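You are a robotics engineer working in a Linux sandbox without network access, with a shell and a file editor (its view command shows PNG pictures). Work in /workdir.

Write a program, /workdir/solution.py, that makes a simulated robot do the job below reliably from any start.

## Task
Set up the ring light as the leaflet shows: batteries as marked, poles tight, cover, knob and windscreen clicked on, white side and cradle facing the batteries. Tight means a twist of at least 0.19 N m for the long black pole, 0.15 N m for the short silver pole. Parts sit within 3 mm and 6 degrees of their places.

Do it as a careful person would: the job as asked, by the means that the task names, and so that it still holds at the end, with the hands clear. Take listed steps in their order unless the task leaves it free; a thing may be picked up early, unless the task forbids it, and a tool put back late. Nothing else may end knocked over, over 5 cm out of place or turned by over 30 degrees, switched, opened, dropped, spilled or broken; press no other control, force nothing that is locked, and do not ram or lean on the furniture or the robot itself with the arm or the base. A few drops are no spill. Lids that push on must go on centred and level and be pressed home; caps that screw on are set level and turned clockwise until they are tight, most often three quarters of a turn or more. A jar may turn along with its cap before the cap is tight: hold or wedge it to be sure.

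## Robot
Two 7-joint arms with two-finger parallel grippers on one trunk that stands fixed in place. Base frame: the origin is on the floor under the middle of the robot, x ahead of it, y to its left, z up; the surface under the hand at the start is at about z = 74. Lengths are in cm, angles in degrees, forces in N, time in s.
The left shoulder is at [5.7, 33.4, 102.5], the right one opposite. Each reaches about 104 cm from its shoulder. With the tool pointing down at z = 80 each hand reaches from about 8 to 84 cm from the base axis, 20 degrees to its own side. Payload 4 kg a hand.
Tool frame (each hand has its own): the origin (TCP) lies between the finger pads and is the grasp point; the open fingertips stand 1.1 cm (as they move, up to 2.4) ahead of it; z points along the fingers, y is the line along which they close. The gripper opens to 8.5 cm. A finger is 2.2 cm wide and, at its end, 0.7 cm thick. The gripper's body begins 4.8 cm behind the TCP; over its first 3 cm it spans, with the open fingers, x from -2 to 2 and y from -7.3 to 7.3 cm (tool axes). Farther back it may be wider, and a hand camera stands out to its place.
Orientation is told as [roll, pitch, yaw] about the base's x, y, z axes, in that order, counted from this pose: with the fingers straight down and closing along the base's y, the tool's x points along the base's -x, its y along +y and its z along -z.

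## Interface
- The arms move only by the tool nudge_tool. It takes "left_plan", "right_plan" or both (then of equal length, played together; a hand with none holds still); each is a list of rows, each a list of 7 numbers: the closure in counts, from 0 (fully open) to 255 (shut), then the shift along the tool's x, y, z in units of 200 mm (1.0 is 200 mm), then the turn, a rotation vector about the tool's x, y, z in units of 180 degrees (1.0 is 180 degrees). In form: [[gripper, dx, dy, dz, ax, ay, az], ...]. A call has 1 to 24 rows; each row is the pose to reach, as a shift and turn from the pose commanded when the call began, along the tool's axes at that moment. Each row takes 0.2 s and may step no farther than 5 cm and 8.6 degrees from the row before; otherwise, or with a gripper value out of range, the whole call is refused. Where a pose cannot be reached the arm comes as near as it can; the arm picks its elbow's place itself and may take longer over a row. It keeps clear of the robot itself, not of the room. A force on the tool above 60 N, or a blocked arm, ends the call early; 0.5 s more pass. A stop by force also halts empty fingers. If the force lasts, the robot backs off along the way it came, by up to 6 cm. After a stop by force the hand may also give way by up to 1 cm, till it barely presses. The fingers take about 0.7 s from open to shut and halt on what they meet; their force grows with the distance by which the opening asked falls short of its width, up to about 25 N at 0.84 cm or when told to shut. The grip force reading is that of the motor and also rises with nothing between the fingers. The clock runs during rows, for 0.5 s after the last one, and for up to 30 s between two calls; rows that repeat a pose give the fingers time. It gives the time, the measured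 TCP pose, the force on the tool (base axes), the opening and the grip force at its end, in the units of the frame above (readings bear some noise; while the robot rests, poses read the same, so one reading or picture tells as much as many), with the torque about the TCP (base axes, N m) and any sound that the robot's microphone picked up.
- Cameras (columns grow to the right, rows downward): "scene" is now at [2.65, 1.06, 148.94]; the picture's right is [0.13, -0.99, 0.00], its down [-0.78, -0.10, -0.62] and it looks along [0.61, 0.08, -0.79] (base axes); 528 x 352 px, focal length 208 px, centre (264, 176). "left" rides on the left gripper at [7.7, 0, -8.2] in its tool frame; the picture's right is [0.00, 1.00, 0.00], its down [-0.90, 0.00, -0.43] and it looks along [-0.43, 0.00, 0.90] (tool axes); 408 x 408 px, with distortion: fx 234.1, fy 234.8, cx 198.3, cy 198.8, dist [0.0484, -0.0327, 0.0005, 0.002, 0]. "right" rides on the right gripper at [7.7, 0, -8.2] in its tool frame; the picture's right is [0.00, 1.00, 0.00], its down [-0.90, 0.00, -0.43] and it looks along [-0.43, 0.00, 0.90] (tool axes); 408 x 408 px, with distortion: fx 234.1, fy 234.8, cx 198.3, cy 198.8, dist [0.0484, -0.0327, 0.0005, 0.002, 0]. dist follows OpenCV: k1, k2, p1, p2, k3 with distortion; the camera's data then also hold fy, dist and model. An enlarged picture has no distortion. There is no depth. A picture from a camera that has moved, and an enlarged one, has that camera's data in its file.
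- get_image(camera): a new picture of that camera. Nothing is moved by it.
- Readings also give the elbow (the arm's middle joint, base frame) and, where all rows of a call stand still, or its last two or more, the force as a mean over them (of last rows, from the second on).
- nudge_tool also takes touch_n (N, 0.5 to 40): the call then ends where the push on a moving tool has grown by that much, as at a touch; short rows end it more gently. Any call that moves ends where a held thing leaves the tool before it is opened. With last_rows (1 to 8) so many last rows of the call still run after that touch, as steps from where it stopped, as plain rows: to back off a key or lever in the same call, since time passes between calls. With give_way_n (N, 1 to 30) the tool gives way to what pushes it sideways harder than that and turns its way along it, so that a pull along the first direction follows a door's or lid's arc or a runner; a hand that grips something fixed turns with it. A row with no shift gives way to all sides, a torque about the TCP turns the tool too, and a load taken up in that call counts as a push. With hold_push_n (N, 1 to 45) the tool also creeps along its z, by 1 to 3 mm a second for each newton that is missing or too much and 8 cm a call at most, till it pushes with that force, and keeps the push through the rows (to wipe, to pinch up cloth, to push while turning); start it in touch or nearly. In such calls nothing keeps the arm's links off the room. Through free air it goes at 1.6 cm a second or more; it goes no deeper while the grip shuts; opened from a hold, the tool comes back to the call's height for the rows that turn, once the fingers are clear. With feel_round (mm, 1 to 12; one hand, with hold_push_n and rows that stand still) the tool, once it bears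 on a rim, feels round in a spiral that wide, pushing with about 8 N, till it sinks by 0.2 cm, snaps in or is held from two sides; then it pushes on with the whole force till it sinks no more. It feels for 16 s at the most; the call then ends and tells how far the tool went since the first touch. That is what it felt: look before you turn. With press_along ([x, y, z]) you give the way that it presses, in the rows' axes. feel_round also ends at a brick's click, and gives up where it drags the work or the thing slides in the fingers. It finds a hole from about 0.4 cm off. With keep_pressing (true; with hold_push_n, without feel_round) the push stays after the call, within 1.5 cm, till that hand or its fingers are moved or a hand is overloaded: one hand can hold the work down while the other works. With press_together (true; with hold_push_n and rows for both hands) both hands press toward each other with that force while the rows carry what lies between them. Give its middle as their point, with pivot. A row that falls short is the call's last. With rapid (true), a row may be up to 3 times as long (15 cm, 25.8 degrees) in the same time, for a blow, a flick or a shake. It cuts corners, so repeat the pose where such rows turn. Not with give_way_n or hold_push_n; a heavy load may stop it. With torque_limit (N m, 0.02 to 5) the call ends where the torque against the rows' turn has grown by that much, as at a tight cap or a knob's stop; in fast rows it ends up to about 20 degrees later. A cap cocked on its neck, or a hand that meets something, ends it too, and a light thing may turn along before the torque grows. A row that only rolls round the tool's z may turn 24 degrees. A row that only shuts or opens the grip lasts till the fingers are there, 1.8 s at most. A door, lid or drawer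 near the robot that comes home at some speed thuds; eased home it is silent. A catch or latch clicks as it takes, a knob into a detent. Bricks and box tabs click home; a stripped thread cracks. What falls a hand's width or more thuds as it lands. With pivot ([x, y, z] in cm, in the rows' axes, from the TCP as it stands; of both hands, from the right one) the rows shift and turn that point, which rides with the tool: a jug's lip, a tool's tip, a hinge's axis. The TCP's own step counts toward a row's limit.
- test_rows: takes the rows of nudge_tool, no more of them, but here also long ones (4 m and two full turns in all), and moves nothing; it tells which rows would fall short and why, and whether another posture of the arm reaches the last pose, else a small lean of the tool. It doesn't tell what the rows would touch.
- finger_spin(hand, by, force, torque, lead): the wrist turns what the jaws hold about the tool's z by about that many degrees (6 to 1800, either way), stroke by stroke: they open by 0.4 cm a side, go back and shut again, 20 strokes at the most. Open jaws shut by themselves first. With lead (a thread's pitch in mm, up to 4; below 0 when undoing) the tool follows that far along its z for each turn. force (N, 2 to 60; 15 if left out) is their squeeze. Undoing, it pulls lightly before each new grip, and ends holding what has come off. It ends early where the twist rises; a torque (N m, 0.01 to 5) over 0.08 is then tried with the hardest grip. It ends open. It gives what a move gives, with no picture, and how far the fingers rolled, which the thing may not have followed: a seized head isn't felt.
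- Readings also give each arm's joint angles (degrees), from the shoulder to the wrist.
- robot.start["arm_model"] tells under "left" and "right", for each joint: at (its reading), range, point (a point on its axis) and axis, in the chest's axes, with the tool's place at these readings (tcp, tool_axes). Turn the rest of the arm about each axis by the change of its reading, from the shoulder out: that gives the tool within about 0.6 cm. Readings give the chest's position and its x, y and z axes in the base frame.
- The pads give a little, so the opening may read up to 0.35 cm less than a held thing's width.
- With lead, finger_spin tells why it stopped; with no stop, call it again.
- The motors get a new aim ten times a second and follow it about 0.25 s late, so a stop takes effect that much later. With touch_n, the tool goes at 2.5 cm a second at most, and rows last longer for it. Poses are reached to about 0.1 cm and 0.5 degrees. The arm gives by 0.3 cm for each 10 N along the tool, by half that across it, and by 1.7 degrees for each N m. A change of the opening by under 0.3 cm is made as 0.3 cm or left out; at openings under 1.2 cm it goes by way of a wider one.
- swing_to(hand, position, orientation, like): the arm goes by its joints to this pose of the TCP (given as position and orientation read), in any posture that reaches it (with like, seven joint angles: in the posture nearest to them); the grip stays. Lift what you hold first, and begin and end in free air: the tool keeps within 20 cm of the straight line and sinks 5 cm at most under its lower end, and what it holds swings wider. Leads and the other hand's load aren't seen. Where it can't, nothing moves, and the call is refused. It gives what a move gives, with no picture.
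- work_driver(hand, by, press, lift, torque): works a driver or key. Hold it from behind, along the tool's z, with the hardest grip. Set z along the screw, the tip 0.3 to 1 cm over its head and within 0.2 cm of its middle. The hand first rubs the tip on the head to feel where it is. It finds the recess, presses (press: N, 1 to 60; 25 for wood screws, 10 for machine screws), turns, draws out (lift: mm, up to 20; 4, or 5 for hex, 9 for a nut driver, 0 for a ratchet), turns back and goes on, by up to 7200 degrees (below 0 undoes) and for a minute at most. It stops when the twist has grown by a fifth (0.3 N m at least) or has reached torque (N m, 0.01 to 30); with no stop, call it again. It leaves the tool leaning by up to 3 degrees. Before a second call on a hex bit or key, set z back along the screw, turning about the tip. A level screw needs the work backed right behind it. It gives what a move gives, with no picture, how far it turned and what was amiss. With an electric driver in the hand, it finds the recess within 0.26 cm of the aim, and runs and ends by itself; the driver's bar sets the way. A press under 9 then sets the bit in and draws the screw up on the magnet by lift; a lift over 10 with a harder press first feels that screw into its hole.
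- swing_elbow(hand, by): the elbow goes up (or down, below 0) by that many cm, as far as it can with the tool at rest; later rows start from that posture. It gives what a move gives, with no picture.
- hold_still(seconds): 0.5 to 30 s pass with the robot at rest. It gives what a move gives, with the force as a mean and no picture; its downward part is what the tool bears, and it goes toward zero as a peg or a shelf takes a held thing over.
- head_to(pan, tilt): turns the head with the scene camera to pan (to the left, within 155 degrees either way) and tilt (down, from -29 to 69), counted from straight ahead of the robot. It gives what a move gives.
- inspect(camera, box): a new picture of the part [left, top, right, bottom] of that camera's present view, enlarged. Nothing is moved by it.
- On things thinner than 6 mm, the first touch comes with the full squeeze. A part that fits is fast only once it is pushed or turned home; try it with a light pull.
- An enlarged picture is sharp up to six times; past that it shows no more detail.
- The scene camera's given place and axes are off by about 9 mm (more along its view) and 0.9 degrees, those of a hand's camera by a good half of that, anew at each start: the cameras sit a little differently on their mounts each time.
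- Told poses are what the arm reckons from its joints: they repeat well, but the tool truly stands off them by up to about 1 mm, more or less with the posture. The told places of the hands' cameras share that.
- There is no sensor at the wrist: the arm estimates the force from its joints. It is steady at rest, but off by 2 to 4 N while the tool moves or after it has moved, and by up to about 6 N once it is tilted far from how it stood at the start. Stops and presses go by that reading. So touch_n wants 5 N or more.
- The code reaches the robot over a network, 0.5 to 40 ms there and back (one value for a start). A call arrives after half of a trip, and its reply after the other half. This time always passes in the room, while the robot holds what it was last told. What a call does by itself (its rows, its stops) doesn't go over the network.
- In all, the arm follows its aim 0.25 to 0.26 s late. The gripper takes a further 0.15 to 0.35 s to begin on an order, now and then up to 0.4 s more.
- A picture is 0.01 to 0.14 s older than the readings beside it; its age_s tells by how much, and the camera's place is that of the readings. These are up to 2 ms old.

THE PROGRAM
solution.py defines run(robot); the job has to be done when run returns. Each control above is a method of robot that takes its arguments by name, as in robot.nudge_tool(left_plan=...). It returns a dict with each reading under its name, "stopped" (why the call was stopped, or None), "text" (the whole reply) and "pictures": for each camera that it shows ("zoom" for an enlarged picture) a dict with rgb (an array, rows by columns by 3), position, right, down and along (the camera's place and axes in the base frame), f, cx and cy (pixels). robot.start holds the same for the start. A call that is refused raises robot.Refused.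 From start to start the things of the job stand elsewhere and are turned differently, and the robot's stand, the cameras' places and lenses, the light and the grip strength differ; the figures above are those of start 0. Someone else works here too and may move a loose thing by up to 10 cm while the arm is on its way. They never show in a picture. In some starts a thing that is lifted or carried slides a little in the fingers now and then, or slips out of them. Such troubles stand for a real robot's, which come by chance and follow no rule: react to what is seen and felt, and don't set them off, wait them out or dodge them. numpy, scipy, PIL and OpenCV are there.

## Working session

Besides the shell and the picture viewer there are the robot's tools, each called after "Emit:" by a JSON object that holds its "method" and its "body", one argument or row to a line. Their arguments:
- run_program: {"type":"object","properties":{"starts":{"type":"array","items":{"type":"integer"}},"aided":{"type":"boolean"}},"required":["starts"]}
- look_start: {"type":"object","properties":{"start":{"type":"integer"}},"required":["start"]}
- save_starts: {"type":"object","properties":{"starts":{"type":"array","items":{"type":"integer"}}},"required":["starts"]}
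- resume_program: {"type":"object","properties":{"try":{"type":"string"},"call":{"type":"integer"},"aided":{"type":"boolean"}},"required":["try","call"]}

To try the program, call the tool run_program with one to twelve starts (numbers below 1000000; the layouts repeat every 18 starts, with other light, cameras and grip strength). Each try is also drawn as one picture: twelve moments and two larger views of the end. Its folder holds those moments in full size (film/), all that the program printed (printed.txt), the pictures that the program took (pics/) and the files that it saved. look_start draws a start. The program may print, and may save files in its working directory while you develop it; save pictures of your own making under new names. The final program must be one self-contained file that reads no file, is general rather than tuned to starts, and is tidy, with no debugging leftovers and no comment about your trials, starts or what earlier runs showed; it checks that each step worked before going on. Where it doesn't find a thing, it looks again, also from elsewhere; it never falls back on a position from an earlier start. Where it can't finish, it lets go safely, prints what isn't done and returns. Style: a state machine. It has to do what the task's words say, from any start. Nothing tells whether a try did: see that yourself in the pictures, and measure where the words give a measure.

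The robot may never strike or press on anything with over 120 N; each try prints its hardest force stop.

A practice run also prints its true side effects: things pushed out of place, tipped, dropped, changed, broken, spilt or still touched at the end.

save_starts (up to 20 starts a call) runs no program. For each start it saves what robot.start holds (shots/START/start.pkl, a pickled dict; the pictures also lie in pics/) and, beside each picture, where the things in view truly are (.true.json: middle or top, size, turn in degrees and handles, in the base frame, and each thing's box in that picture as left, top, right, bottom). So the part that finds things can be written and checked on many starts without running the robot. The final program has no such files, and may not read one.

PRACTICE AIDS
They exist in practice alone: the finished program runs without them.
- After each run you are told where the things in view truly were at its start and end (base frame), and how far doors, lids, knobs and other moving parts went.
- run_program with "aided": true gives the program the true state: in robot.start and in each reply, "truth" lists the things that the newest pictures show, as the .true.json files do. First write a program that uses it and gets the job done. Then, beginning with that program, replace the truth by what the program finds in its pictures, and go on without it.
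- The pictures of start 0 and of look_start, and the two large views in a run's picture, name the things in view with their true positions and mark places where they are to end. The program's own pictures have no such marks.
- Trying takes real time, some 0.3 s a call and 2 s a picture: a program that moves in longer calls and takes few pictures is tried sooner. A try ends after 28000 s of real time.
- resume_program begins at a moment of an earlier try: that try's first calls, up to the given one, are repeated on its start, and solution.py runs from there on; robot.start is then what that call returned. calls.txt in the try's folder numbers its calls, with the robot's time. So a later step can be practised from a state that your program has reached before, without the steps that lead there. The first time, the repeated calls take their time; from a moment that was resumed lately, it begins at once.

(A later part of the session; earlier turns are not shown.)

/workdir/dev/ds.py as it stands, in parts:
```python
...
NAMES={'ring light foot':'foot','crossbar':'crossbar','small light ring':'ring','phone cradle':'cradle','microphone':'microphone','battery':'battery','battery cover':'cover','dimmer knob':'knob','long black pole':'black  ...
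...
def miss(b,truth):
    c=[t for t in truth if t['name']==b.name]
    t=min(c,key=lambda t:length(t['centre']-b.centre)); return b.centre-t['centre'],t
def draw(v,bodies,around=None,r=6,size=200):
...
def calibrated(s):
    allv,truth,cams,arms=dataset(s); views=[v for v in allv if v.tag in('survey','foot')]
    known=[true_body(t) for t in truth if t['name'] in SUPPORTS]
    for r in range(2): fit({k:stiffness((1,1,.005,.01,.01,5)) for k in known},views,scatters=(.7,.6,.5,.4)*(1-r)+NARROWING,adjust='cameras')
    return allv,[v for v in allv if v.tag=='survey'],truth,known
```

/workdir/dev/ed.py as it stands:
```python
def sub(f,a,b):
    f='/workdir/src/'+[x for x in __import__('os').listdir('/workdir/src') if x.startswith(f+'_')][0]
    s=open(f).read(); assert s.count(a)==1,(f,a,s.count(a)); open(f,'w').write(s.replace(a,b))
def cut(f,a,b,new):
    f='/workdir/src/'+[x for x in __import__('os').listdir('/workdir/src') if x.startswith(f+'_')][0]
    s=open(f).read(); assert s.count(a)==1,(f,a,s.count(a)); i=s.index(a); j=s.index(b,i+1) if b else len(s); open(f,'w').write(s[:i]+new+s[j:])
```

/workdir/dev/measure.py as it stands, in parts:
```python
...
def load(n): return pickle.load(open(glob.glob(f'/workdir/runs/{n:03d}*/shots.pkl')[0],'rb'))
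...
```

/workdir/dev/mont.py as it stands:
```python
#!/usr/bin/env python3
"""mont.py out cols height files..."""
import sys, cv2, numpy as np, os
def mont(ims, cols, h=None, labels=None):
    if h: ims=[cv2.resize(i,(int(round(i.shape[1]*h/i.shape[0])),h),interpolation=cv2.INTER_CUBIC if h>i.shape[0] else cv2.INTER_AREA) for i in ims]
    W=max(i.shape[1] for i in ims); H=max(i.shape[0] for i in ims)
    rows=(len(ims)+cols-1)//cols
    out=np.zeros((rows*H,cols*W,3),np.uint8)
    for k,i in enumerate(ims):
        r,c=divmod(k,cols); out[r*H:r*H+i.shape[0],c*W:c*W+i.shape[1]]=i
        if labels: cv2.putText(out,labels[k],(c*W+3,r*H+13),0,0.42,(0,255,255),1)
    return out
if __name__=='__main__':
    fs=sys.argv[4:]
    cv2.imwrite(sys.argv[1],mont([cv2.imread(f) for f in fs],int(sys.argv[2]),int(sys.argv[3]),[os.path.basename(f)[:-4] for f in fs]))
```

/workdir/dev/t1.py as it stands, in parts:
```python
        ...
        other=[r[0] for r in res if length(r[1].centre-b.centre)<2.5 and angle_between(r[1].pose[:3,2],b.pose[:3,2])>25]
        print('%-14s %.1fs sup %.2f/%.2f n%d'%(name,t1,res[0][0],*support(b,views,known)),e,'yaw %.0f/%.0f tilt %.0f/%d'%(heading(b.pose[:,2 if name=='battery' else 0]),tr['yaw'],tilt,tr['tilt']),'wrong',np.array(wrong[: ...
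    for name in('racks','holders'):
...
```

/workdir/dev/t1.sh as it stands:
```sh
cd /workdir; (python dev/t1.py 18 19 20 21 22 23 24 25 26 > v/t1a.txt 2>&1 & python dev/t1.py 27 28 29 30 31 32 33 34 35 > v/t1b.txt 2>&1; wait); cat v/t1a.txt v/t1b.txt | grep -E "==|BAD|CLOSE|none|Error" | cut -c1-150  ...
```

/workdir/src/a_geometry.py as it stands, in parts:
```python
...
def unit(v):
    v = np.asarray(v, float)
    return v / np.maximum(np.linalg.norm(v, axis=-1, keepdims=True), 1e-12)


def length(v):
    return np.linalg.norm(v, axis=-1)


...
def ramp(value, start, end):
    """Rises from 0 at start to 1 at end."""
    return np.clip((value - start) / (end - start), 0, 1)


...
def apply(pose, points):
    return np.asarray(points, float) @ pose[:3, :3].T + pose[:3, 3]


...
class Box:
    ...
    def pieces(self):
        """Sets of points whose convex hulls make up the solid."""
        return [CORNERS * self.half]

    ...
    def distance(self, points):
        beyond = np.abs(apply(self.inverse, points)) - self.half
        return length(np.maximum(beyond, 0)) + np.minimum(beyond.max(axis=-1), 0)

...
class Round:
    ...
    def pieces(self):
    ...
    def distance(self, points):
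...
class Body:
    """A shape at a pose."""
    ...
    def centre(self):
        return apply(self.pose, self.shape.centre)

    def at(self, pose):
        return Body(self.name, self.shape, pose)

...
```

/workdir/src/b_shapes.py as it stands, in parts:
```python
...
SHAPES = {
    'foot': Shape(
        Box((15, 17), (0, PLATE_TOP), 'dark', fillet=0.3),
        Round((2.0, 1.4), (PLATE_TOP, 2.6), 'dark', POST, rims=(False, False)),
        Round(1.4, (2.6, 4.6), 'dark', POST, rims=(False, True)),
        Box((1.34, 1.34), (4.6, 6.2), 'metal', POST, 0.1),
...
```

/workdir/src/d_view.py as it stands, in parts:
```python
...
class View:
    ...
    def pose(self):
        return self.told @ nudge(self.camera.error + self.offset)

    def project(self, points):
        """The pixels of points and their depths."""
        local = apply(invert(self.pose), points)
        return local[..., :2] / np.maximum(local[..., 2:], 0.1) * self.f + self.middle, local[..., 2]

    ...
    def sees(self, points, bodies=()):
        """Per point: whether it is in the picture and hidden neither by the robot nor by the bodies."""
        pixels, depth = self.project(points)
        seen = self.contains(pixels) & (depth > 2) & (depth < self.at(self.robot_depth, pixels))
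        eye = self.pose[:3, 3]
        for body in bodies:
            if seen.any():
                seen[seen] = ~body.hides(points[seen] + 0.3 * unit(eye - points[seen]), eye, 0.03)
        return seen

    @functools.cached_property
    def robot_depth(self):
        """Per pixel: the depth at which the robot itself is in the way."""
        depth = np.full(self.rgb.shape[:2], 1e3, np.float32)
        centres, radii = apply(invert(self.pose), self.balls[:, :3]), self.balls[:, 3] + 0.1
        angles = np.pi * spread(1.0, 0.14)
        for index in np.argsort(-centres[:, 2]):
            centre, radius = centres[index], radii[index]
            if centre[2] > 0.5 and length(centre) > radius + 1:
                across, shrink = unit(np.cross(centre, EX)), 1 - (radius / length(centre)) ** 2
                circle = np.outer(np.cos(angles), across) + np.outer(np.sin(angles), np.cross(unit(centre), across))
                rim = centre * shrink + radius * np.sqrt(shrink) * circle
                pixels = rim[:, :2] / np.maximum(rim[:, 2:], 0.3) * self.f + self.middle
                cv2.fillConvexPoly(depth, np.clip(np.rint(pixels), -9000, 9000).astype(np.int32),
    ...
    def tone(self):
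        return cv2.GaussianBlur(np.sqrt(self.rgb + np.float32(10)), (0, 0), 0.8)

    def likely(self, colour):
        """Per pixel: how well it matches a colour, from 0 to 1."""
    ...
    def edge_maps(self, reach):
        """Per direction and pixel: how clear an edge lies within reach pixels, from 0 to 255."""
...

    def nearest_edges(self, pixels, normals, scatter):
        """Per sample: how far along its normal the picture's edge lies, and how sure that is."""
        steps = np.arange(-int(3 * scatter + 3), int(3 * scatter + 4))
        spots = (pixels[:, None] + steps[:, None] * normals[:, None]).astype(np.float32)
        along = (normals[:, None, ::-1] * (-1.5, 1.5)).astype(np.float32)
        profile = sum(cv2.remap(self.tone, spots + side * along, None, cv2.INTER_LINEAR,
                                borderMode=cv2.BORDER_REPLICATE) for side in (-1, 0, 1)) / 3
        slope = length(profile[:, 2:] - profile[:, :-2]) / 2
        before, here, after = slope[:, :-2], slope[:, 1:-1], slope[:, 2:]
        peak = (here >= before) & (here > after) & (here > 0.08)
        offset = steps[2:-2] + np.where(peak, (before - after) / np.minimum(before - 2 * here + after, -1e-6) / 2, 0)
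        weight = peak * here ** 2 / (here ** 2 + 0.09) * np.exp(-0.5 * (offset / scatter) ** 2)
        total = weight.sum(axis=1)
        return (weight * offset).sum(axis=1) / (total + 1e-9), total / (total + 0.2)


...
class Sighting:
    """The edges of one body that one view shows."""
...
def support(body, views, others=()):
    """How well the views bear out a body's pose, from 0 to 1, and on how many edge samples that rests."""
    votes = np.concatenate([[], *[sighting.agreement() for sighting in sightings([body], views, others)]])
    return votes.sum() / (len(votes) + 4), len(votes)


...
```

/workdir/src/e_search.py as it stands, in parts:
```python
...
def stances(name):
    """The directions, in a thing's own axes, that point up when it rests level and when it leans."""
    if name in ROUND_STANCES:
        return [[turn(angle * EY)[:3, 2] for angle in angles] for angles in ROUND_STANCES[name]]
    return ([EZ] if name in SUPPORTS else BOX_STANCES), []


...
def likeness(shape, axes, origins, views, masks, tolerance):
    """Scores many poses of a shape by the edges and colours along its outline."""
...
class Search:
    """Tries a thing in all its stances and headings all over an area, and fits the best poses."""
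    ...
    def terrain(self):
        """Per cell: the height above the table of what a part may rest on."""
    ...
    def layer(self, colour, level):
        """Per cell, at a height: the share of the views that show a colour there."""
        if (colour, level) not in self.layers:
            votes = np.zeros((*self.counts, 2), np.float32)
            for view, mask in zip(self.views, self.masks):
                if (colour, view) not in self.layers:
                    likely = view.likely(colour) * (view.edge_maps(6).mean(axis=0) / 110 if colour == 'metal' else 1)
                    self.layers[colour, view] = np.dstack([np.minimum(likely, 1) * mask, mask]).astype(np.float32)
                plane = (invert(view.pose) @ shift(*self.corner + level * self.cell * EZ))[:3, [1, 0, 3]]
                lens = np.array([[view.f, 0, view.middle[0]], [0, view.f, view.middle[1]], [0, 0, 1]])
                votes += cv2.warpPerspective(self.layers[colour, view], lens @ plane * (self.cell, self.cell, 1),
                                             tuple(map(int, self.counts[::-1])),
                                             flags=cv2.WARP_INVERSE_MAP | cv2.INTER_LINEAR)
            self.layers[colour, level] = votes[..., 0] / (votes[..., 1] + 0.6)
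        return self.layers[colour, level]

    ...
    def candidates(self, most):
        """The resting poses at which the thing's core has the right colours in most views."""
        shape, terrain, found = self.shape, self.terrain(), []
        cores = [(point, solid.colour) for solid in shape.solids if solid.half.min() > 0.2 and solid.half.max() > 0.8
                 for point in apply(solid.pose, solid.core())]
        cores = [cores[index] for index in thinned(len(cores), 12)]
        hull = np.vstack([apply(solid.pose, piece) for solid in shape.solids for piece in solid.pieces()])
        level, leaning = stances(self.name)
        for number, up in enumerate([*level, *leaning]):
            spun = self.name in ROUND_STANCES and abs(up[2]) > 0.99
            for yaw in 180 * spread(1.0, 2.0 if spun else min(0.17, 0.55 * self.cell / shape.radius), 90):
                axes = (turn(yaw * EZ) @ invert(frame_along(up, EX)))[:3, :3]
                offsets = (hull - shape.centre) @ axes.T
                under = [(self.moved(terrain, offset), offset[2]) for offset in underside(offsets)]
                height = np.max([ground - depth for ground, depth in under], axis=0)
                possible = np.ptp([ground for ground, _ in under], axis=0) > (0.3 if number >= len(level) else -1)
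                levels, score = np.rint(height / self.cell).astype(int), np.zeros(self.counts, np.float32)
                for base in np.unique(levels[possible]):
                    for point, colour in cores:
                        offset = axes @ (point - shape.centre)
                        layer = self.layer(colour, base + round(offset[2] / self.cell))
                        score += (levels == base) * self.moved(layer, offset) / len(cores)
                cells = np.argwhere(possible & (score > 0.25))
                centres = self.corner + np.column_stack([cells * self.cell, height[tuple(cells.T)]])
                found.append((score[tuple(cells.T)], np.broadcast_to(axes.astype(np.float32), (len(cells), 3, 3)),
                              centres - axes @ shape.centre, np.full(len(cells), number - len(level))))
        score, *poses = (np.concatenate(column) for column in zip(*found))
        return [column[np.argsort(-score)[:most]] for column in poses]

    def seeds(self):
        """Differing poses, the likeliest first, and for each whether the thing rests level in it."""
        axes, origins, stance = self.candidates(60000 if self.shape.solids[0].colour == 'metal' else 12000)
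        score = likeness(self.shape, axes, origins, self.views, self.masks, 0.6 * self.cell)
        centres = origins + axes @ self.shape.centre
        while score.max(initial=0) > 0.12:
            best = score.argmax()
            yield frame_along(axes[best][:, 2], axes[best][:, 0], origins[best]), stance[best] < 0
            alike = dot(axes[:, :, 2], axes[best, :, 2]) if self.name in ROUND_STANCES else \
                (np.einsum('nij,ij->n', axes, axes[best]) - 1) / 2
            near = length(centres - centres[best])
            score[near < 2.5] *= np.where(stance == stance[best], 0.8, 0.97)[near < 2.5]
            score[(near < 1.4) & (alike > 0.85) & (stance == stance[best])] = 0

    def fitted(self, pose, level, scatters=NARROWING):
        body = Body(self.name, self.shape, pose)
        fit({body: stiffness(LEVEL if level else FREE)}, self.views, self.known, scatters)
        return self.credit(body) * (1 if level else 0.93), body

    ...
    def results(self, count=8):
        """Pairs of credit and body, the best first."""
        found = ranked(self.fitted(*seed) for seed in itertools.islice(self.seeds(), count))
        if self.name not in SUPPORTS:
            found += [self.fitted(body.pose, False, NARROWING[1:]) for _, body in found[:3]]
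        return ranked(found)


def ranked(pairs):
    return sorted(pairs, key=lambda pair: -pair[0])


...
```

```bash
cd /workdir && cat > dev/t5.py <<'E'
exec(open('/workdir/dev/ds.py').read())
ims=[]; name='silver pole'
for s in map(int,sys.argv[1:]):
    allv,views,truth,_=calibrated(s); known=[Body(n,SHAPES[n],p) for n,p in pickle.load(open(f'v/layout{s%18}.pkl','rb')) if n not in(name,'racks','holders')]
    S=Search(name,views,known,74.); T=[];F=[]
    for i,seed in enumerate(itertools.islice(S.seeds(),24)):
        c,b=S.fitted(*seed); (T if length(miss(b,truth)[0])<.5 else F if length(miss(b,truth)[0])>2.5 else []).append((round(c,2),i,b))
    T=ranked(T);F=ranked(F); print(s,'true',[(float(t[0]),t[1]) for t in T[:2]],'false',[(float(t[0]),t[1]) for t in F[:3]])
    for t in F[:1]:
        b=t[2]; vs=sorted([v for v in views if v.sees(b.centre[None],known)[0]],key=lambda v:-v.f/v.project(b.centre)[1])[:2]
        ims+=[draw(v,[b],b.centre,8) for v in vs]
cv2.imwrite('v/a.png',mont(ims,8))
E
python dev/t5.py 19 20 24 25 29 33 35 18
```

```text
19 true [(0.74, 0)] false [(0.52, 5), (0.5, 10), (0.48, 15)]
20 true [] false [(0.52, 13), (0.45, 7), (0.45, 10)]
24 true [] false [(0.56, 11), (0.55, 19), (0.53, 10)]
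25 true [] false [(0.48, 4), (0.46, 16), (0.43, 11)]
29 true [] false [(0.59, 3), (0.53, 4), (0.53, 14)]
33 true [(0.7, 1)] false [(0.48, 3), (0.47, 11), (0.45, 8)]
35 true [] false [(0.51, 14), (0.51, 22), (0.5, 6)]
18 true [(0.62, 0)] false [(0.47, 9), (0.47, 10), (0.46, 22)]
```

View /workdir/v/a.png

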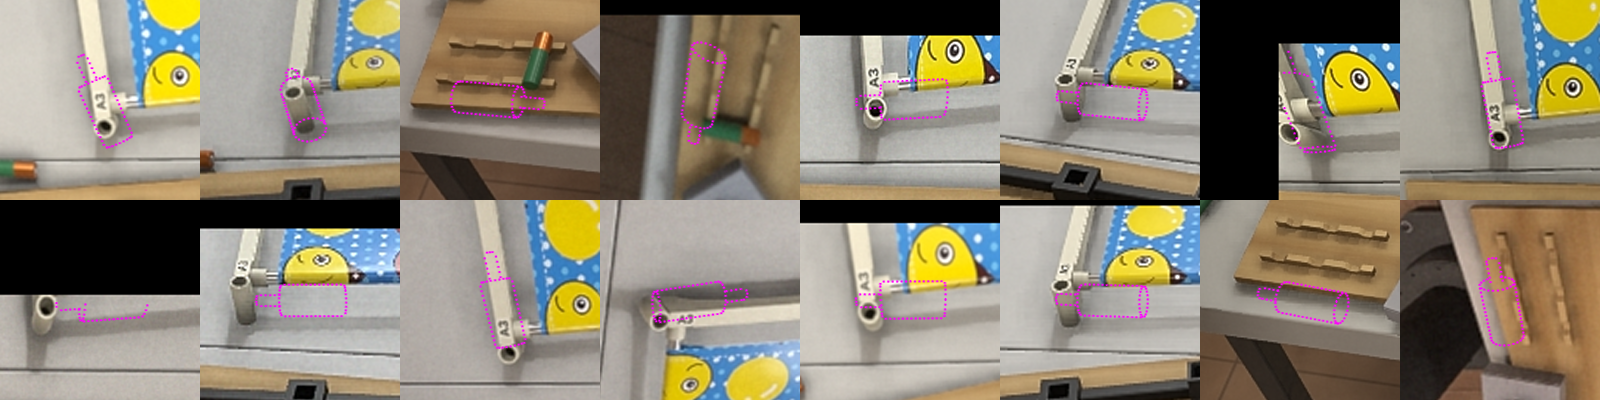

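```bash
cd /workdir && cat > dev/t6.py <<'E'
exec(open('/workdir/dev/ds.py').read())
name='silver pole'
def make(k,c,sub):
    def agreement(self):
        view=self.view; P=apply(self.body.pose,self.points); px,z=view.project(P); n=unit(view.project(apply(self.body.pose,self.points+.05*self.normals))[0]-px)
        noise=max(.8,.035*view.f/z.mean()); R=int(3*noise+3); steps=np.arange(-R,R+1)
        spots=(px[:,None]+steps[:,None]*n[:,None]).astype(np.float32); along=(n[:,None,::-1]*(-1.5,1.5)).astype(np.float32)
        pr=[cv2.remap(view.tone,spots+s*along,None,cv2.INTER_LINEAR,borderMode=cv2.BORDER_REPLICATE) for s in(-1,0,1)]
        p=sum(pr)/3; slope=length(p[:,2:]-p[:,:-2])/2; cross=length(pr[0]-pr[2])[:,1:-1]/3
        e=np.maximum(slope-k*cross-sub*np.median(slope,axis=1,keepdims=True),0)
        edge=(e/(e+c)*np.exp(-.2*(steps[1:-1]/noise)**2)).max(axis=1)
        inside=view.project(apply(self.body.pose,self.points-.27*self.normals))[0]; colour=np.zeros(len(edge))
        for nm in set(self.colours): colour[self.colours==nm]=view.at(view.likely(nm),inside[self.colours==nm])
        return np.repeat(edge*(.3+.7*colour),self.votes)
    return agreement
A0=Sighting.agreement; V=[A0,make(0,.1,1),make(1,.1,0),make(1,.1,1),make(2,.1,1),make(2,.03,1),make(1,.3,1)]
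for s in map(int,sys.argv[1:]):
    allv,views,truth,_=calibrated(s); known=[Body(n,SHAPES[n],p) for n,p in pickle.load(open(f'v/layout{s%18}.pkl','rb')) if n not in(name,'holders')]
    Sighting.agreement=A0; c=np.array([t for t in truth if t['name']==name][0]['centre'])
    far=max((min(k.distance(np.array(t['centre'])) for k in known[:3]),t['name']) for t in truth)
    S=Search(name,views,known,74.,(c[:2]-1.5,c[:2]+1.5)); T=S.results()[0][1]
    S=Search(name,views,known,74.); seeds=list(itertools.islice(S.seeds(),16)); F=[b for _,b in(S.fitted(*x) for x in seeds) if length(miss(b,truth)[0])>2.5]; out=[]
    lk=lambda P: likeness(S.shape,np.array([p[:3,:3] for p in P]),np.array([p[:3,3] for p in P]),views,S.masks,.36)
    for v in V:
        Sighting.agreement=v; out.append('%.2f/%.2f'%(support(T,views,known)[0],max([0]+[support(b,views,known)[0] for b in F])))
    print(s,'%.1f'%length(miss(T,truth)[0]),*out,'coarse',lk([T.pose,seeds[0][0],seeds[7][0]]),'far %.1f %s'%far)
E
python dev/t6.py 19 20 24 25 > v/a.txt & python dev/t6.py 29 33 35 18 26; wait; cat v/a.txt
```

```text
29 0.2 0.79/0.55 0.69/0.52 0.66/0.55 0.43/0.34 0.28/0.29 0.34/0.34 0.31/0.24 coarse [0.58 0.5  0.48] far 9.3 ring
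33 0.1 0.70/0.52 0.60/0.53 0.63/0.58 0.37/0.32 0.26/0.25 0.32/0.30 0.26/0.23 coarse [0.56 0.53 0.49] far 9.3 ring
35 0.1 0.70/0.51 0.60/0.54 0.64/0.55 0.40/0.37 0.28/0.27 0.34/0.34 0.30/0.26 coarse [0.61 0.51 0.48] far 9.3 ring
18 0.2 0.62/0.59 0.58/0.60 0.62/0.63 0.36/0.37 0.26/0.31 0.32/0.37 0.26/0.27 coarse [0.59 0.58 0.52] far 9.2 ring
26 0.1 0.77/0.57 0.67/0.51 0.70/0.58 0.41/0.32 0.29/0.26 0.36/0.32 0.30/0.22 coarse [0.65 0.64 0.54] far 9.3 ring
19 0.1 0.75/0.56 0.64/0.54 0.68/0.56 0.43/0.36 0.31/0.29 0.38/0.35 0.31/0.26 coarse [0.63 0.6  0.49] far 9.3 ring
20 0.1 0.64/0.53 0.59/0.54 0.60/0.60 0.36/0.38 0.26/0.31 0.31/0.37 0.25/0.28 coarse [0.54 0.53 0.45] far 9.3 ring
24 0.1 0.71/0.56 0.60/0.54 0.61/0.53 0.38/0.33 0.27/0.29 0.32/0.34 0.27/0.25 coarse [0.6  0.51 0.5 ] far 9.3 ring
25 0.1 0.70/0.51 0.61/0.55 0.62/0.60 0.38/0.39 0.24/0.34 0.30/0.40 0.27/0.29 coarse [0.55 0.48 0.48] far 9.2 ring
```

```bash
cd /workdir && cat > dev/t7.py <<'E'
exec(open('/workdir/dev/ds.py').read())
for s in map(int,sys.argv[1:]):
  allv,views,truth,_=calibrated(s)
  for name in('silver pole','microphone'):
    known=[Body(n,SHAPES[n],p) for n,p in pickle.load(open(f'v/layout{s%18}.pkl','rb')) if n not in(name,'holders','silver pole')]
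    c=np.array([t for t in truth if t['name']==name][0]['centre'])
    S=Search(name,views,known,74.,(c[:2]-1.5,c[:2]+1.5)); T=S.results()[0][1]
    S=Search(name,views,known,74.); t=time.time(); axes,o,st=S.candidates(10**7); t=time.time()-t
    ok=np.flatnonzero((length(o+axes@S.shape.centre-T.centre)<.7)&(axes[:,:,2]@T.pose[:3,2]>.97))
    print(s,name,len(o),'%.1fs'%t,ok[:4],likeness(S.shape,axes[ok[:6]],o[ok[:6]],views,S.masks,.36),'away %.1f'%min(k.distance(np.append(c[:2],74.5)) for k in known[:3]))
E
python dev/t7.py 19 20 24 25 34 > v/a.txt & python dev/t7.py 29 33 35 18 26; wait; cat v/a.txt
```

```text
29 silver pole 997844 1.0s [222604 240721] [0.51 0.51] away 1.4
29 microphone 1174009 1.3s [  137 18982 19606 79718] [0.55 0.43 0.48 0.41] away 1.5
33 silver pole 994749 0.7s [38251 43846 52870 79018] [0.54 0.44 0.41 0.44 0.44 0.56] away -0.5
33 microphone 1158041 1.3s [5576 7847 8014 8486] [0.4  0.48 0.39 0.4 ] away -0.4
35 silver pole 1004647 0.8s [ 93530 115640 125522 154801] [0.59 0.59 0.58 0.57] away 3.7
35 microphone 1187230 1.5s [ 8312  8510  8813 10008] [0.33 0.47 0.39 0.36] away -0.5
18 silver pole 999905 0.8s [4130 7053 7054 8601] [0.51 0.58 0.55 0.5  0.54] away 5.4
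18 microphone 1169727 1.3s [17019 17962 19321 21276] [0.34 0.34 0.37 0.34] away -0.4
26 silver pole 1000444 0.8s [4723 7565 9546 9791] [0.58 0.64 0.53 0.5  0.57] away -0.5
26 microphone 1215577 1.3s [ 1492  2275  8312 16228] [0.41 0.46 0.43 0.4  0.39 0.39] away 4.5
19 silver pole 999558 0.9s [44653 44654 44674 44676] [0.57 0.6  0.53 0.54] away -0.5
19 microphone 1213693 1.4s [1015 3054 6156 9776] [0.43 0.53 0.55 0.4  0.38] away 1.5
20 silver pole 1013546 0.8s [62273 84106 85672 86531] [0.51 0.53 0.58 0.46 0.47] away -0.5
20 microphone 1246338 1.4s [3468 6367] [0.43 0.45] away -0.2
24 silver pole 992962 0.8s [235031 239194 239209 239214] [0.52 0.54 0.51 0.57 0.51 0.54] away 3.9
24 microphone 1220063 1.4s [2214 3333 8820] [0.49 0.54 0.37] away -0.5
25 silver pole 984063 0.8s [244661 245095 283106 290291] [0.55 0.43 0.51 0.47] away -0.5
25 microphone 1159240 1.3s [  512  2831  8775 17182] [0.48 0.45 0.45 0.56 0.45 0.46] away 4.3
34 silver pole 1006912 0.8s [ 92 103 114 117] [0.57 0.66 0.56 0.6  0.59 0.61] away 4.2
34 microphone 1214869 1.3s [ 2245 23633 29322 51049] [0.51 0.43 0.43 0.36] away 4.4
```

```bash
cd /workdir && python - <<'E'
exec(open('dev/ed.py').read())
sub('e','''        level, leaning = stances(self.name)
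''','''        level, leaning = stances(self.name)
        away = self.cell * cv2.distanceTransform((terrain == 0).astype(np.uint8), cv2.DIST_L2, 5) * terrain.any()
''')
sub('e','''                found.append((score[tuple(cells.T)], np''','''                score *= 1 - 0.7 * ramp(away, 5, 10)
                found.append((score[tuple(cells.T)], np''')
sub('e',"/ 110 if","/ 80 if")
E
python dev/t7.py 19 20 24 25 34 > v/a.txt & python dev/t7.py 29 33 35 18 26 > v/b.txt; wait; cat v/a.txt v/b.txt | cut -d']' -f1
```

```text
19 silver pole 1000231 0.8s [155256 155258 155848 155849
19 microphone 1233312 1.4s [ 2325  5204  8877 13108
20 silver pole 1013679 0.8s [150678 150681 151125 151762
20 microphone 1255369 2.0s [4786 8525
24 silver pole 992994 1.1s [304872 307003 307106 307136
24 microphone 1226251 1.8s [2720 3509 9560
25 silver pole 992012 0.9s [305511 305793 318872 321527
25 microphone 1176120 1.3s [ 1195  4547 12250 23225
34 silver pole 1007878 0.8s [2918 2964 3918 3921
34 microphone 1232553 1.3s [ 3709 29106 35476 58134
29 silver pole 999345 0.9s [306719 315870
29 microphone 1192807 1.4s [  313 25331 26005 87168
33 silver pole 996262 0.8s [172384 181565 194841 225516
33 microphone 1176231 1.6s [ 9250 12499 12743 13410
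35 silver pole 1007327 0.8s [240429 258801 266514 286960
35 microphone 1236861 1.4s [10999 11317 11663 13339
18 silver pole 1000731 0.9s [ 44941  62796 314054 343564
18 microphone 1192984 1.5s [22870 24100 25841 28233
26 silver pole 1000758 0.7s [28693 43220 52657 53742
26 microphone 1231393 1.4s [ 2125  3300  9897 18322
```

```bash
cd /workdir && python - <<'E'
exec(open('dev/ed.py').read())
sub('e',"(view.edge_maps(6).mean(axis=0) / 80 if colour == 'metal' else 1)","(view.busy if colour == 'metal' else 1)")
sub('e',"np.minimum(likely, 1) * mask","likely * mask")
sub('e',"(votes[..., 1] + 0.6)","(votes[..., 1] + 0.4)")
sub('d','''    def nearest_edges(''','''    @functools.cached_property
    def busy(self):
        """Per pixel: how many edges lie around it, from 0 to 1."""
        return self.edge_maps(6).mean(axis=0) / 160

    def nearest_edges(''')
E
cat > dev/t7.py <<'E'
exec(open('/workdir/dev/ds.py').read())
def rng(v,k,a,b):
    g=v.tone[...,2]; return ramp(cv2.morphologyEx(g,cv2.MORPH_GRADIENT,np.ones((k,k),np.uint8)),a,b)
V=[lambda v:v.edge_maps(6).mean(axis=0)/160,lambda v:v.edge_maps(6).min(axis=0)/100,lambda v:v.edge_maps(10).min(axis=0)/140,lambda v:v.edge_maps(3).mean(axis=0)/100,lambda v:v.edge_maps(3).max(axis=0)/160,lambda v:rng(v,11,.3,3),lambda v:rng(v,7,0,1.5)]
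for s in map(int,sys.argv[1:]):
  allv,views,truth,_=calibrated(s)
  for name in('silver pole',):
    known=[Body(n,SHAPES[n],p) for n,p in pickle.load(open(f'v/layout{s%18}.pkl','rb')) if n not in(name,'holders','silver pole')]
    c=np.array([t for t in truth if t['name']==name][0]['centre'])
    S=Search(name,views,known,74.,(c[:2]-1.5,c[:2]+1.5)); T=S.results()[0][1]; out=[]
    for f in V:
        for v in views: v.busy=f(v)
        S=Search(name,views,known,74.); axes,o,st=S.candidates(10**7)
        ok=np.flatnonzero((length(o+axes@S.shape.centre-T.centre)<.7)&(axes[:,:,2]@T.pose[:3,2]>.97)); out.append(int(ok[0]) if len(ok) else -1)
    print(s,out)
E
python dev/t7.py 19 20 24 25 34 > v/a.txt & python dev/t7.py 29 33 35 18 26 > v/b.txt; wait; cat v/a.txt v/b.txt | cut -d']' -f1
```

```text
19 [31, 5, 34, 13, 1696, 4018, 3054
20 [1, 2, 0, 3, 1281, 882, 538
24 [74, 50, 49, 291, 329, 1246, 2131
25 [1063, 442, 1365, 450, 10651, 3700, 5610
34 [14, 17, 12, 9, 6, 8, 18
29 [1, 2, 1, 3, 34, 40, 9
33 [0, 0, 0, 0, 2749, 974, 545
35 [37, 476, 4, 261, 1, 84, 76
18 [7, 58, 0, 16, 2, 22, 47
26 [162, 62, 56, 257, 308, 56, 302
```

```bash
cd /workdir && python - <<'E'
exec(open('dev/ed.py').read())
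sub('e','''        away = self.cell * cv2.distanceTransform((terrain == 0).astype(np.uint8), cv2.DIST_L2, 5) * terrain.any()
''','')
sub('e','''                score *= 1 - 0.7 * ramp(away, 5, 10)
''','')
sub('e',"self.candidates(60000 if self.shape.solids[0].colour == 'metal' else 12000)","self.candidates(12000)")
E
bash dev/t1.sh; awk '/sup/{for(i=1;i<=NF;i++) if($i ~ /^[0-9.]+s$/) t[$1]+=$i/18} END{for(k in t) printf "%s %.1f; ",k,t[k]}' v/t1a.txt v/t1b.txt
cat > dev/lay.py <<'E'
exec(open('/workdir/dev/ds.py').read())
C=dict(dark=(40,40,40),wood=(90,160,200),green=(60,140,40),orange=(20,120,240),red=(30,30,220),yellow=(0,220,255),teal=(150,140,0),grey=(170,150,150),white=(255,255,255),metal=(255,120,255),any=(0,90,0))
def plan_view(bodies,k=5.5):
    im=np.full((int(58*k),int(112*k),3),215,np.uint8); items=[]
    for b in bodies:
        for so in b.shape.all_solids:
            for p in so.pieces(): P=apply(b.pose@so.pose,p); items.append((P[:,2].max(),P,so.colour))
    for z,P,c in sorted(items,key=lambda t:t[0]):
        h=cv2.convexHull(np.rint(np.c_[60-P[:,1],92-P[:,0]]*k).astype(np.int32)); cv2.fillConvexPoly(im,h,C[c])
        if c in('wood','dark'): cv2.polylines(im,[h],True,(110,110,110))
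    return im
if __name__=='__main__':
    cv2.imwrite('v/a.png',mont([plan_view([Body(n,SHAPES[n],p) for n,p in pickle.load(open(f'v/layout{s}.pkl','rb'))]) for s in range(18)],3,None,[str(s) for s in range(18)]))
E
python dev/lay.py
```

```text
18 silver pole    1.9s sup 0.61/0.61 n543 [-0.13  0.13 -0.03] yaw -169/-72 tilt 90/90 wrong [0.55] other [0.56] CLOSE
18 holders [0.35 0.25 0.25 0.17] CLOSE
20 knob           1.6s sup 0.54/0.54 n423 [ 0.06 -0.03 -0.01] yaw -62/16 tilt 90/90 wrong [] other [0.49] CLOSE
20 battery        1.4s sup 0.41/0.41 n410 [ 0.    0.1  -0.37] yaw 4/3 tilt 90/2 wrong [] other [0.26] BAD
20 black pole     2.1s sup 0.80/0.80 n533 [-0.09 -0.09 -0.06] yaw -5/84 tilt 90/90 wrong [0.49] other [0.74] CLOSE
21 holders [0.39 0.3  0.23 0.23] CLOSE
22 battery        1.3s sup 0.49/0.49 n395 [-0.04  0.24 -0.33] yaw 1/0 tilt 90/2 wrong [] other [0.36] BAD
23 holders [0.38 0.28 0.22 0.18] CLOSE
25 holders [0.37 0.28 0.21 0.21] CLOSE
26 ring           6.1s sup 0.46/0.49 n370 [ 0.12 -0.68 -0.25] yaw -92/-93 tilt 1/0 wrong [0.32] other [] BAD
27 battery        1.2s sup 0.51/0.50 n392 [-0.04  0.07 -0.29] yaw 1/0 tilt 90/2 wrong [] other [0.34] BAD
28 black pole     2.0s sup 0.83/0.83 n412 [-0.04 -0.13  0.05] yaw -4/83 tilt 90/91 wrong [0.] other [0.79] CLOSE
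28 holders [0.39 0.29 0.22 0.22] CLOSE
29 knob           1.3s sup 0.60/0.64 n205 [0.04 0.09 0.04] yaw -80/-22 tilt 37/32 wrong [] other [0.56] CLOSE
30 knob           1.2s sup 0.58/0.58 n180 [-0.02 -0.05 -0.01] yaw -138/-18 tilt 90/88 wrong [] other [0.53] CLOSE
30 black pole     3.8s sup 0.78/0.84 n654 [ 0.06 -0.    0.02] yaw -93/46 tilt 74/74 wrong [] other [0.74] CLOSE
33 knob           1.1s sup 0.62/0.67 n278 [-0.06  0.03  0.  ] yaw -12/-93 tilt 40/32 wrong [] other [0.53] BAD
33 black pole     1.8s sup 0.79/0.85 n403 [ 0.02 -0.05 -0.03] yaw -72/16 tilt 90/90 wrong [0.33] other [0.73] CLOSE
35 black pole     2.1s sup 0.86/0.86 n357 [ 0.07 -0.16 -0.03] yaw -8/-100 tilt 90/90 wrong [0.51] other [0.79] CLOSE
battery 4.1; crossbar 4.1; cradle 2.2; board 3.0; foot 4.0; ring 6.1; microphone 2.9; knob 1.1; silver 2.0; black 2.2; windscreen 1.5; cover 2.7; 
```

View /workdir/v/a.png

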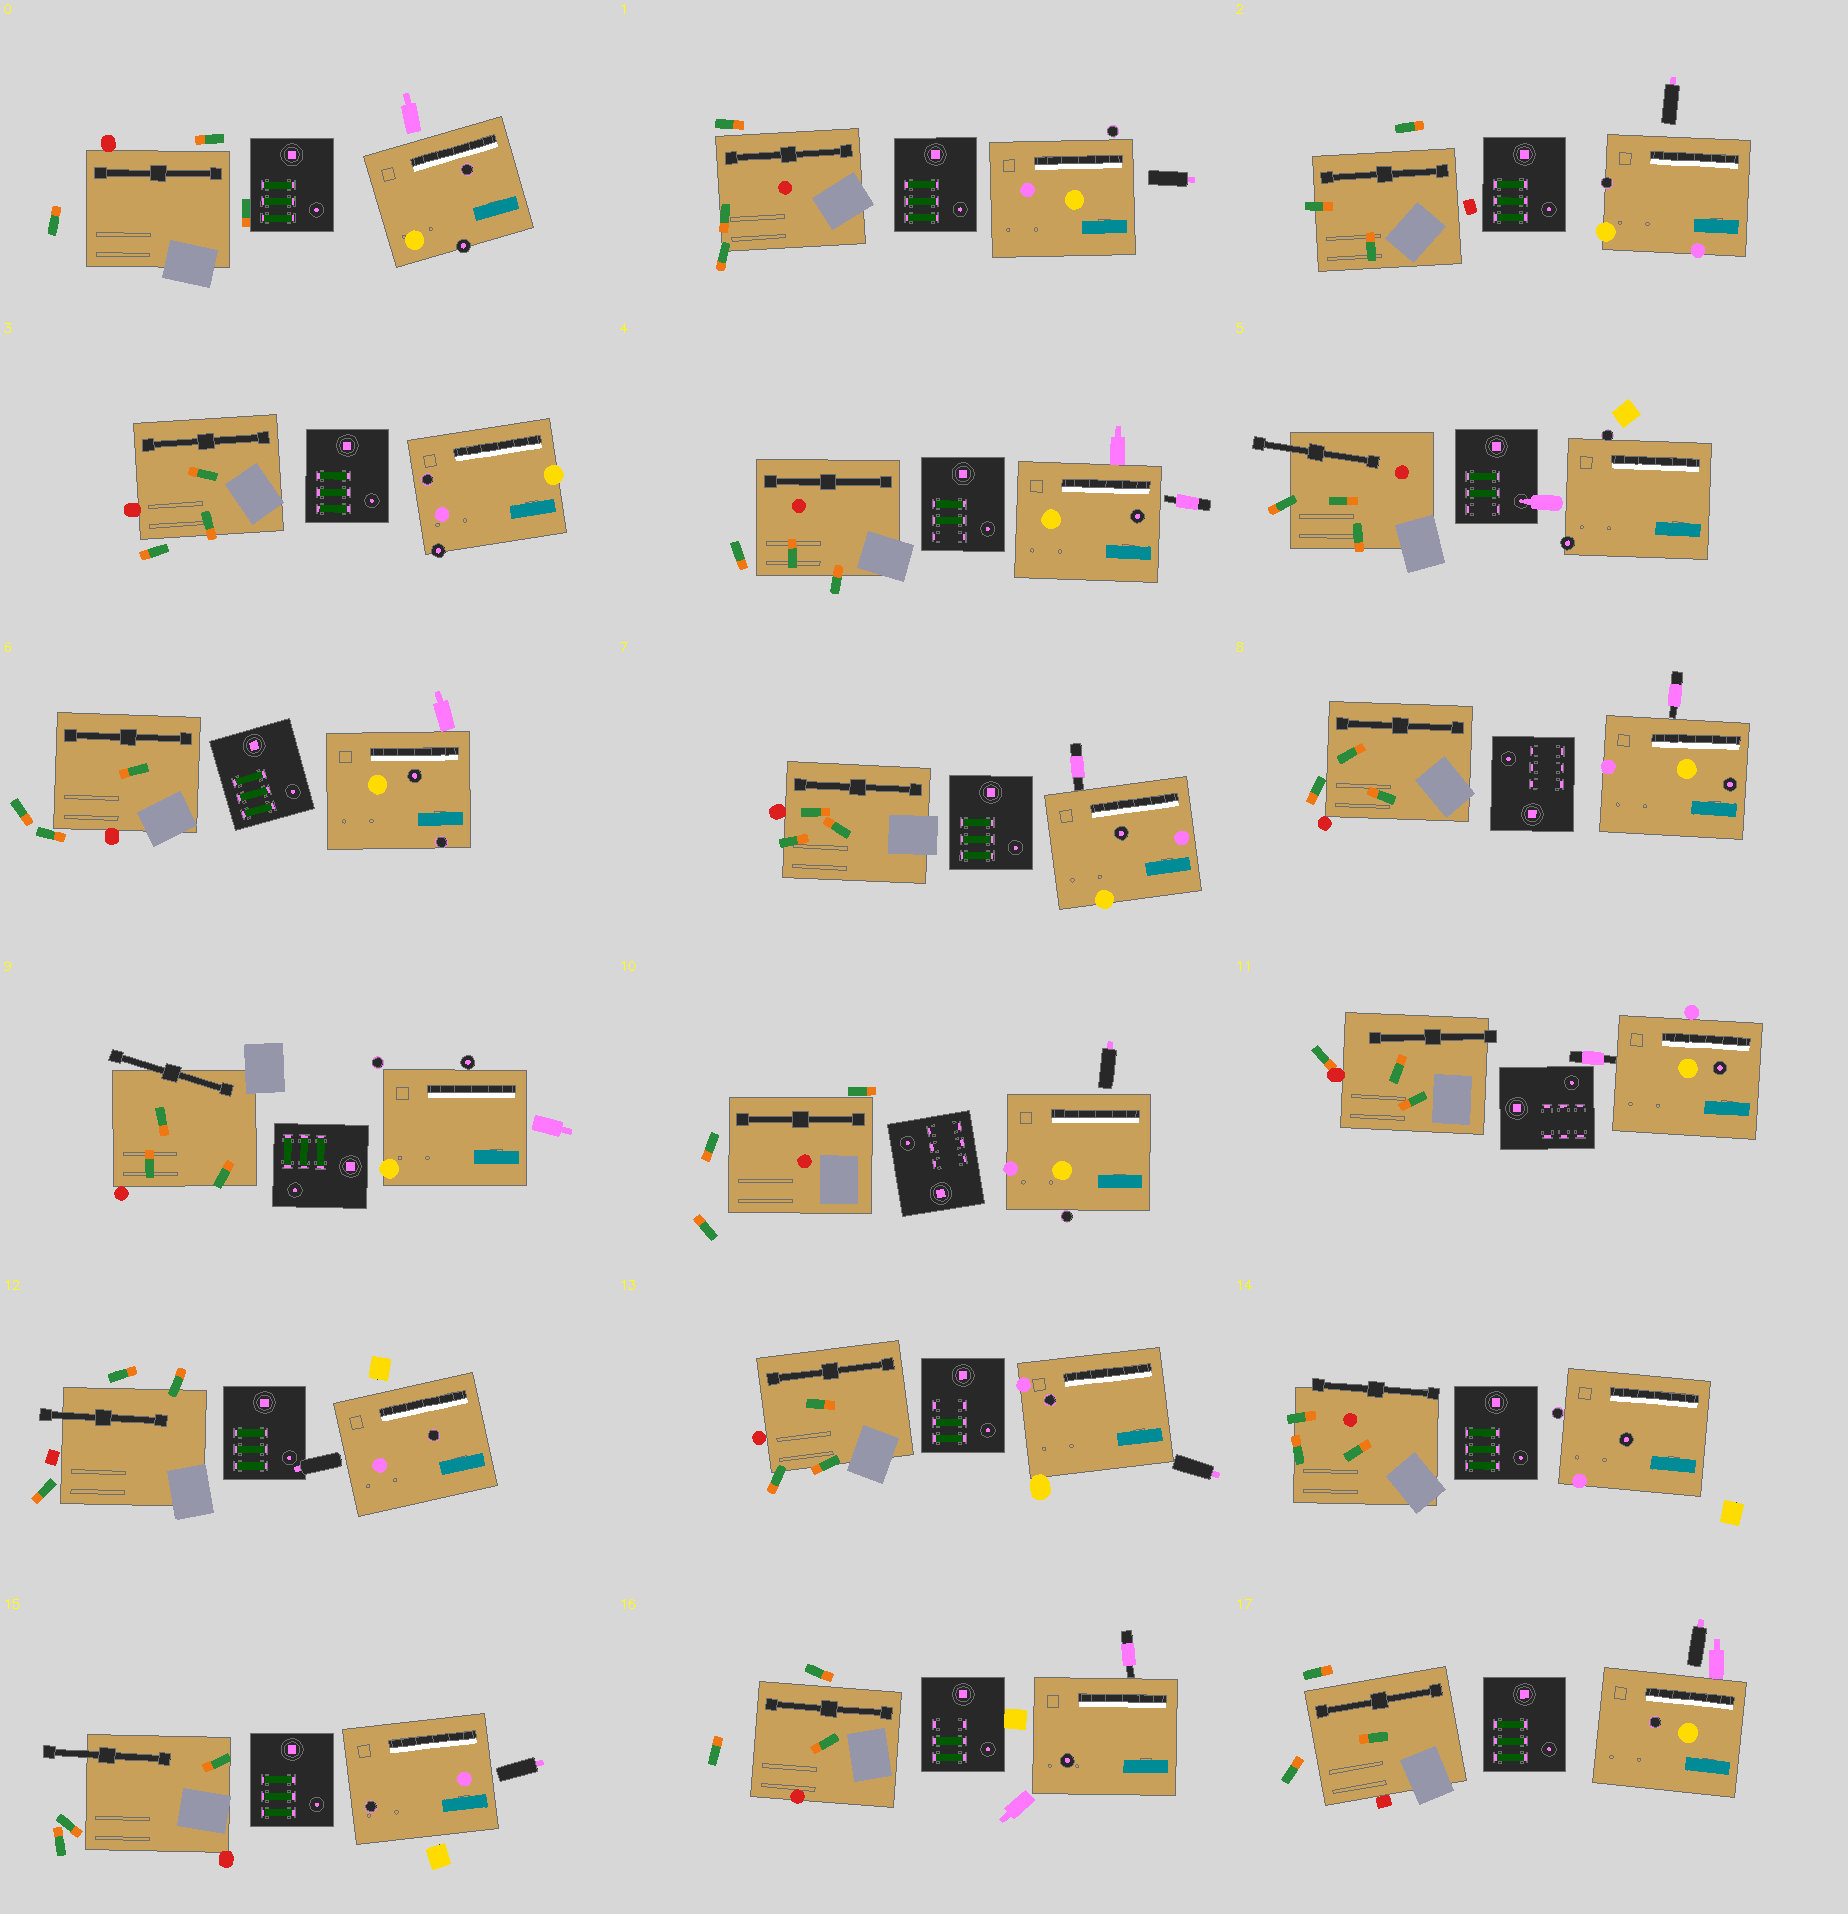

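```bash
cd /workdir
python - <<'E'
exec(open('dev/ds.py').read())
for s in(18,35,29):
    d=pickle.load(open(glob.glob(f'/workdir/runs/01[678]_start{s}/shots.pkl')[0],'rb'))
    print(s,[t['centre'] for t in d['truth'] if 'foot' in t['name']])
    for t in d['truth']:
        if t['name'] not in NAMES and (s==18 or 'tube' not in t['name']): print('  ',{k:v for k,v in t.items() if k not in('box',)})
allv,views,truth,known=calibrated(35)
known=[Body(n,SHAPES[n],p) for n,p in pickle.load(open('v/layout17.pkl','rb'))]
cv2.imwrite('v/a.png',mont([cv2.resize(v.rgb[:,:,::-1],(500,500)) for v in(views[6],views[11],views[12])],3))
E
```

```text
18 [[58.5, 7.0, 77.8]]
   {'name': 'side panel tube', 'centre': [71.2, 57.7, 74.5], 'size': [16.5, 1.0, 1.1], 'yaw': -85.0, 'tilt': 31, 'foot_top_z': [73.8, 75.2]}
   {'name': 'side panel tube', 'centre': [73.0, 60.3, 74.6], 'size': [16.5, 1.0, 1.1], 'yaw': -89.0, 'tilt': 33, 'foot_top_z': [73.8, 75.3]}
   {'name': 'A-marked shoe rack shelf', 'centre': [86.5, 15.5, 75.9], 'size': [24.4, 44.0, 3.8], 'yaw': 5.0, 'tilt': 0, 'foot_top_z': [74.0, 77.8]}
   {'name': 'empty fabric panel', 'centre': [85.0, -50.8, 74.4], 'corners': [[98.4, -48.1, 74.0], [74.5, -42.0, 74.0], [71.6, -53.0, 74.1], [95.5, -59.0, 74.0]], 'top_z': 74.8, 'own_corners': [[74.5, -42.0, 74.0], [71.6, -53.0, 74.1], [95.5, -59.0, 74.0], [98.4, -48.1, 74.0]], 'lies_open': 1.0}
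   {'name': 'B-marked shoe rack shelf', 'centre': [103.6, -21.5, 83.5], 'size': [24.4, 44.0, 3.8], 'yaw': -82.0, 'tilt': 0, 'foot_top_z': [81.6, 85.4]}
   {'name': 'C-marked shoe rack shelf', 'centre': [103.4, -20.0, 79.7], 'size': [24.4, 44.0, 3.8], 'yaw': -82.0, 'tilt': 0, 'foot_top_z': [77.8, 81.6]}
35 [[68.5, 7.0, 77.8]]
   {'name': 'A-marked shoe rack shelf', 'centre': [96.5, 15.5, 75.9], 'size': [24.4, 44.0, 3.8], 'yaw': 5.0, 'tilt': 0, 'foot_top_z': [74.0, 77.8]}
29 [[64.7, 2.8, 77.8]]
```

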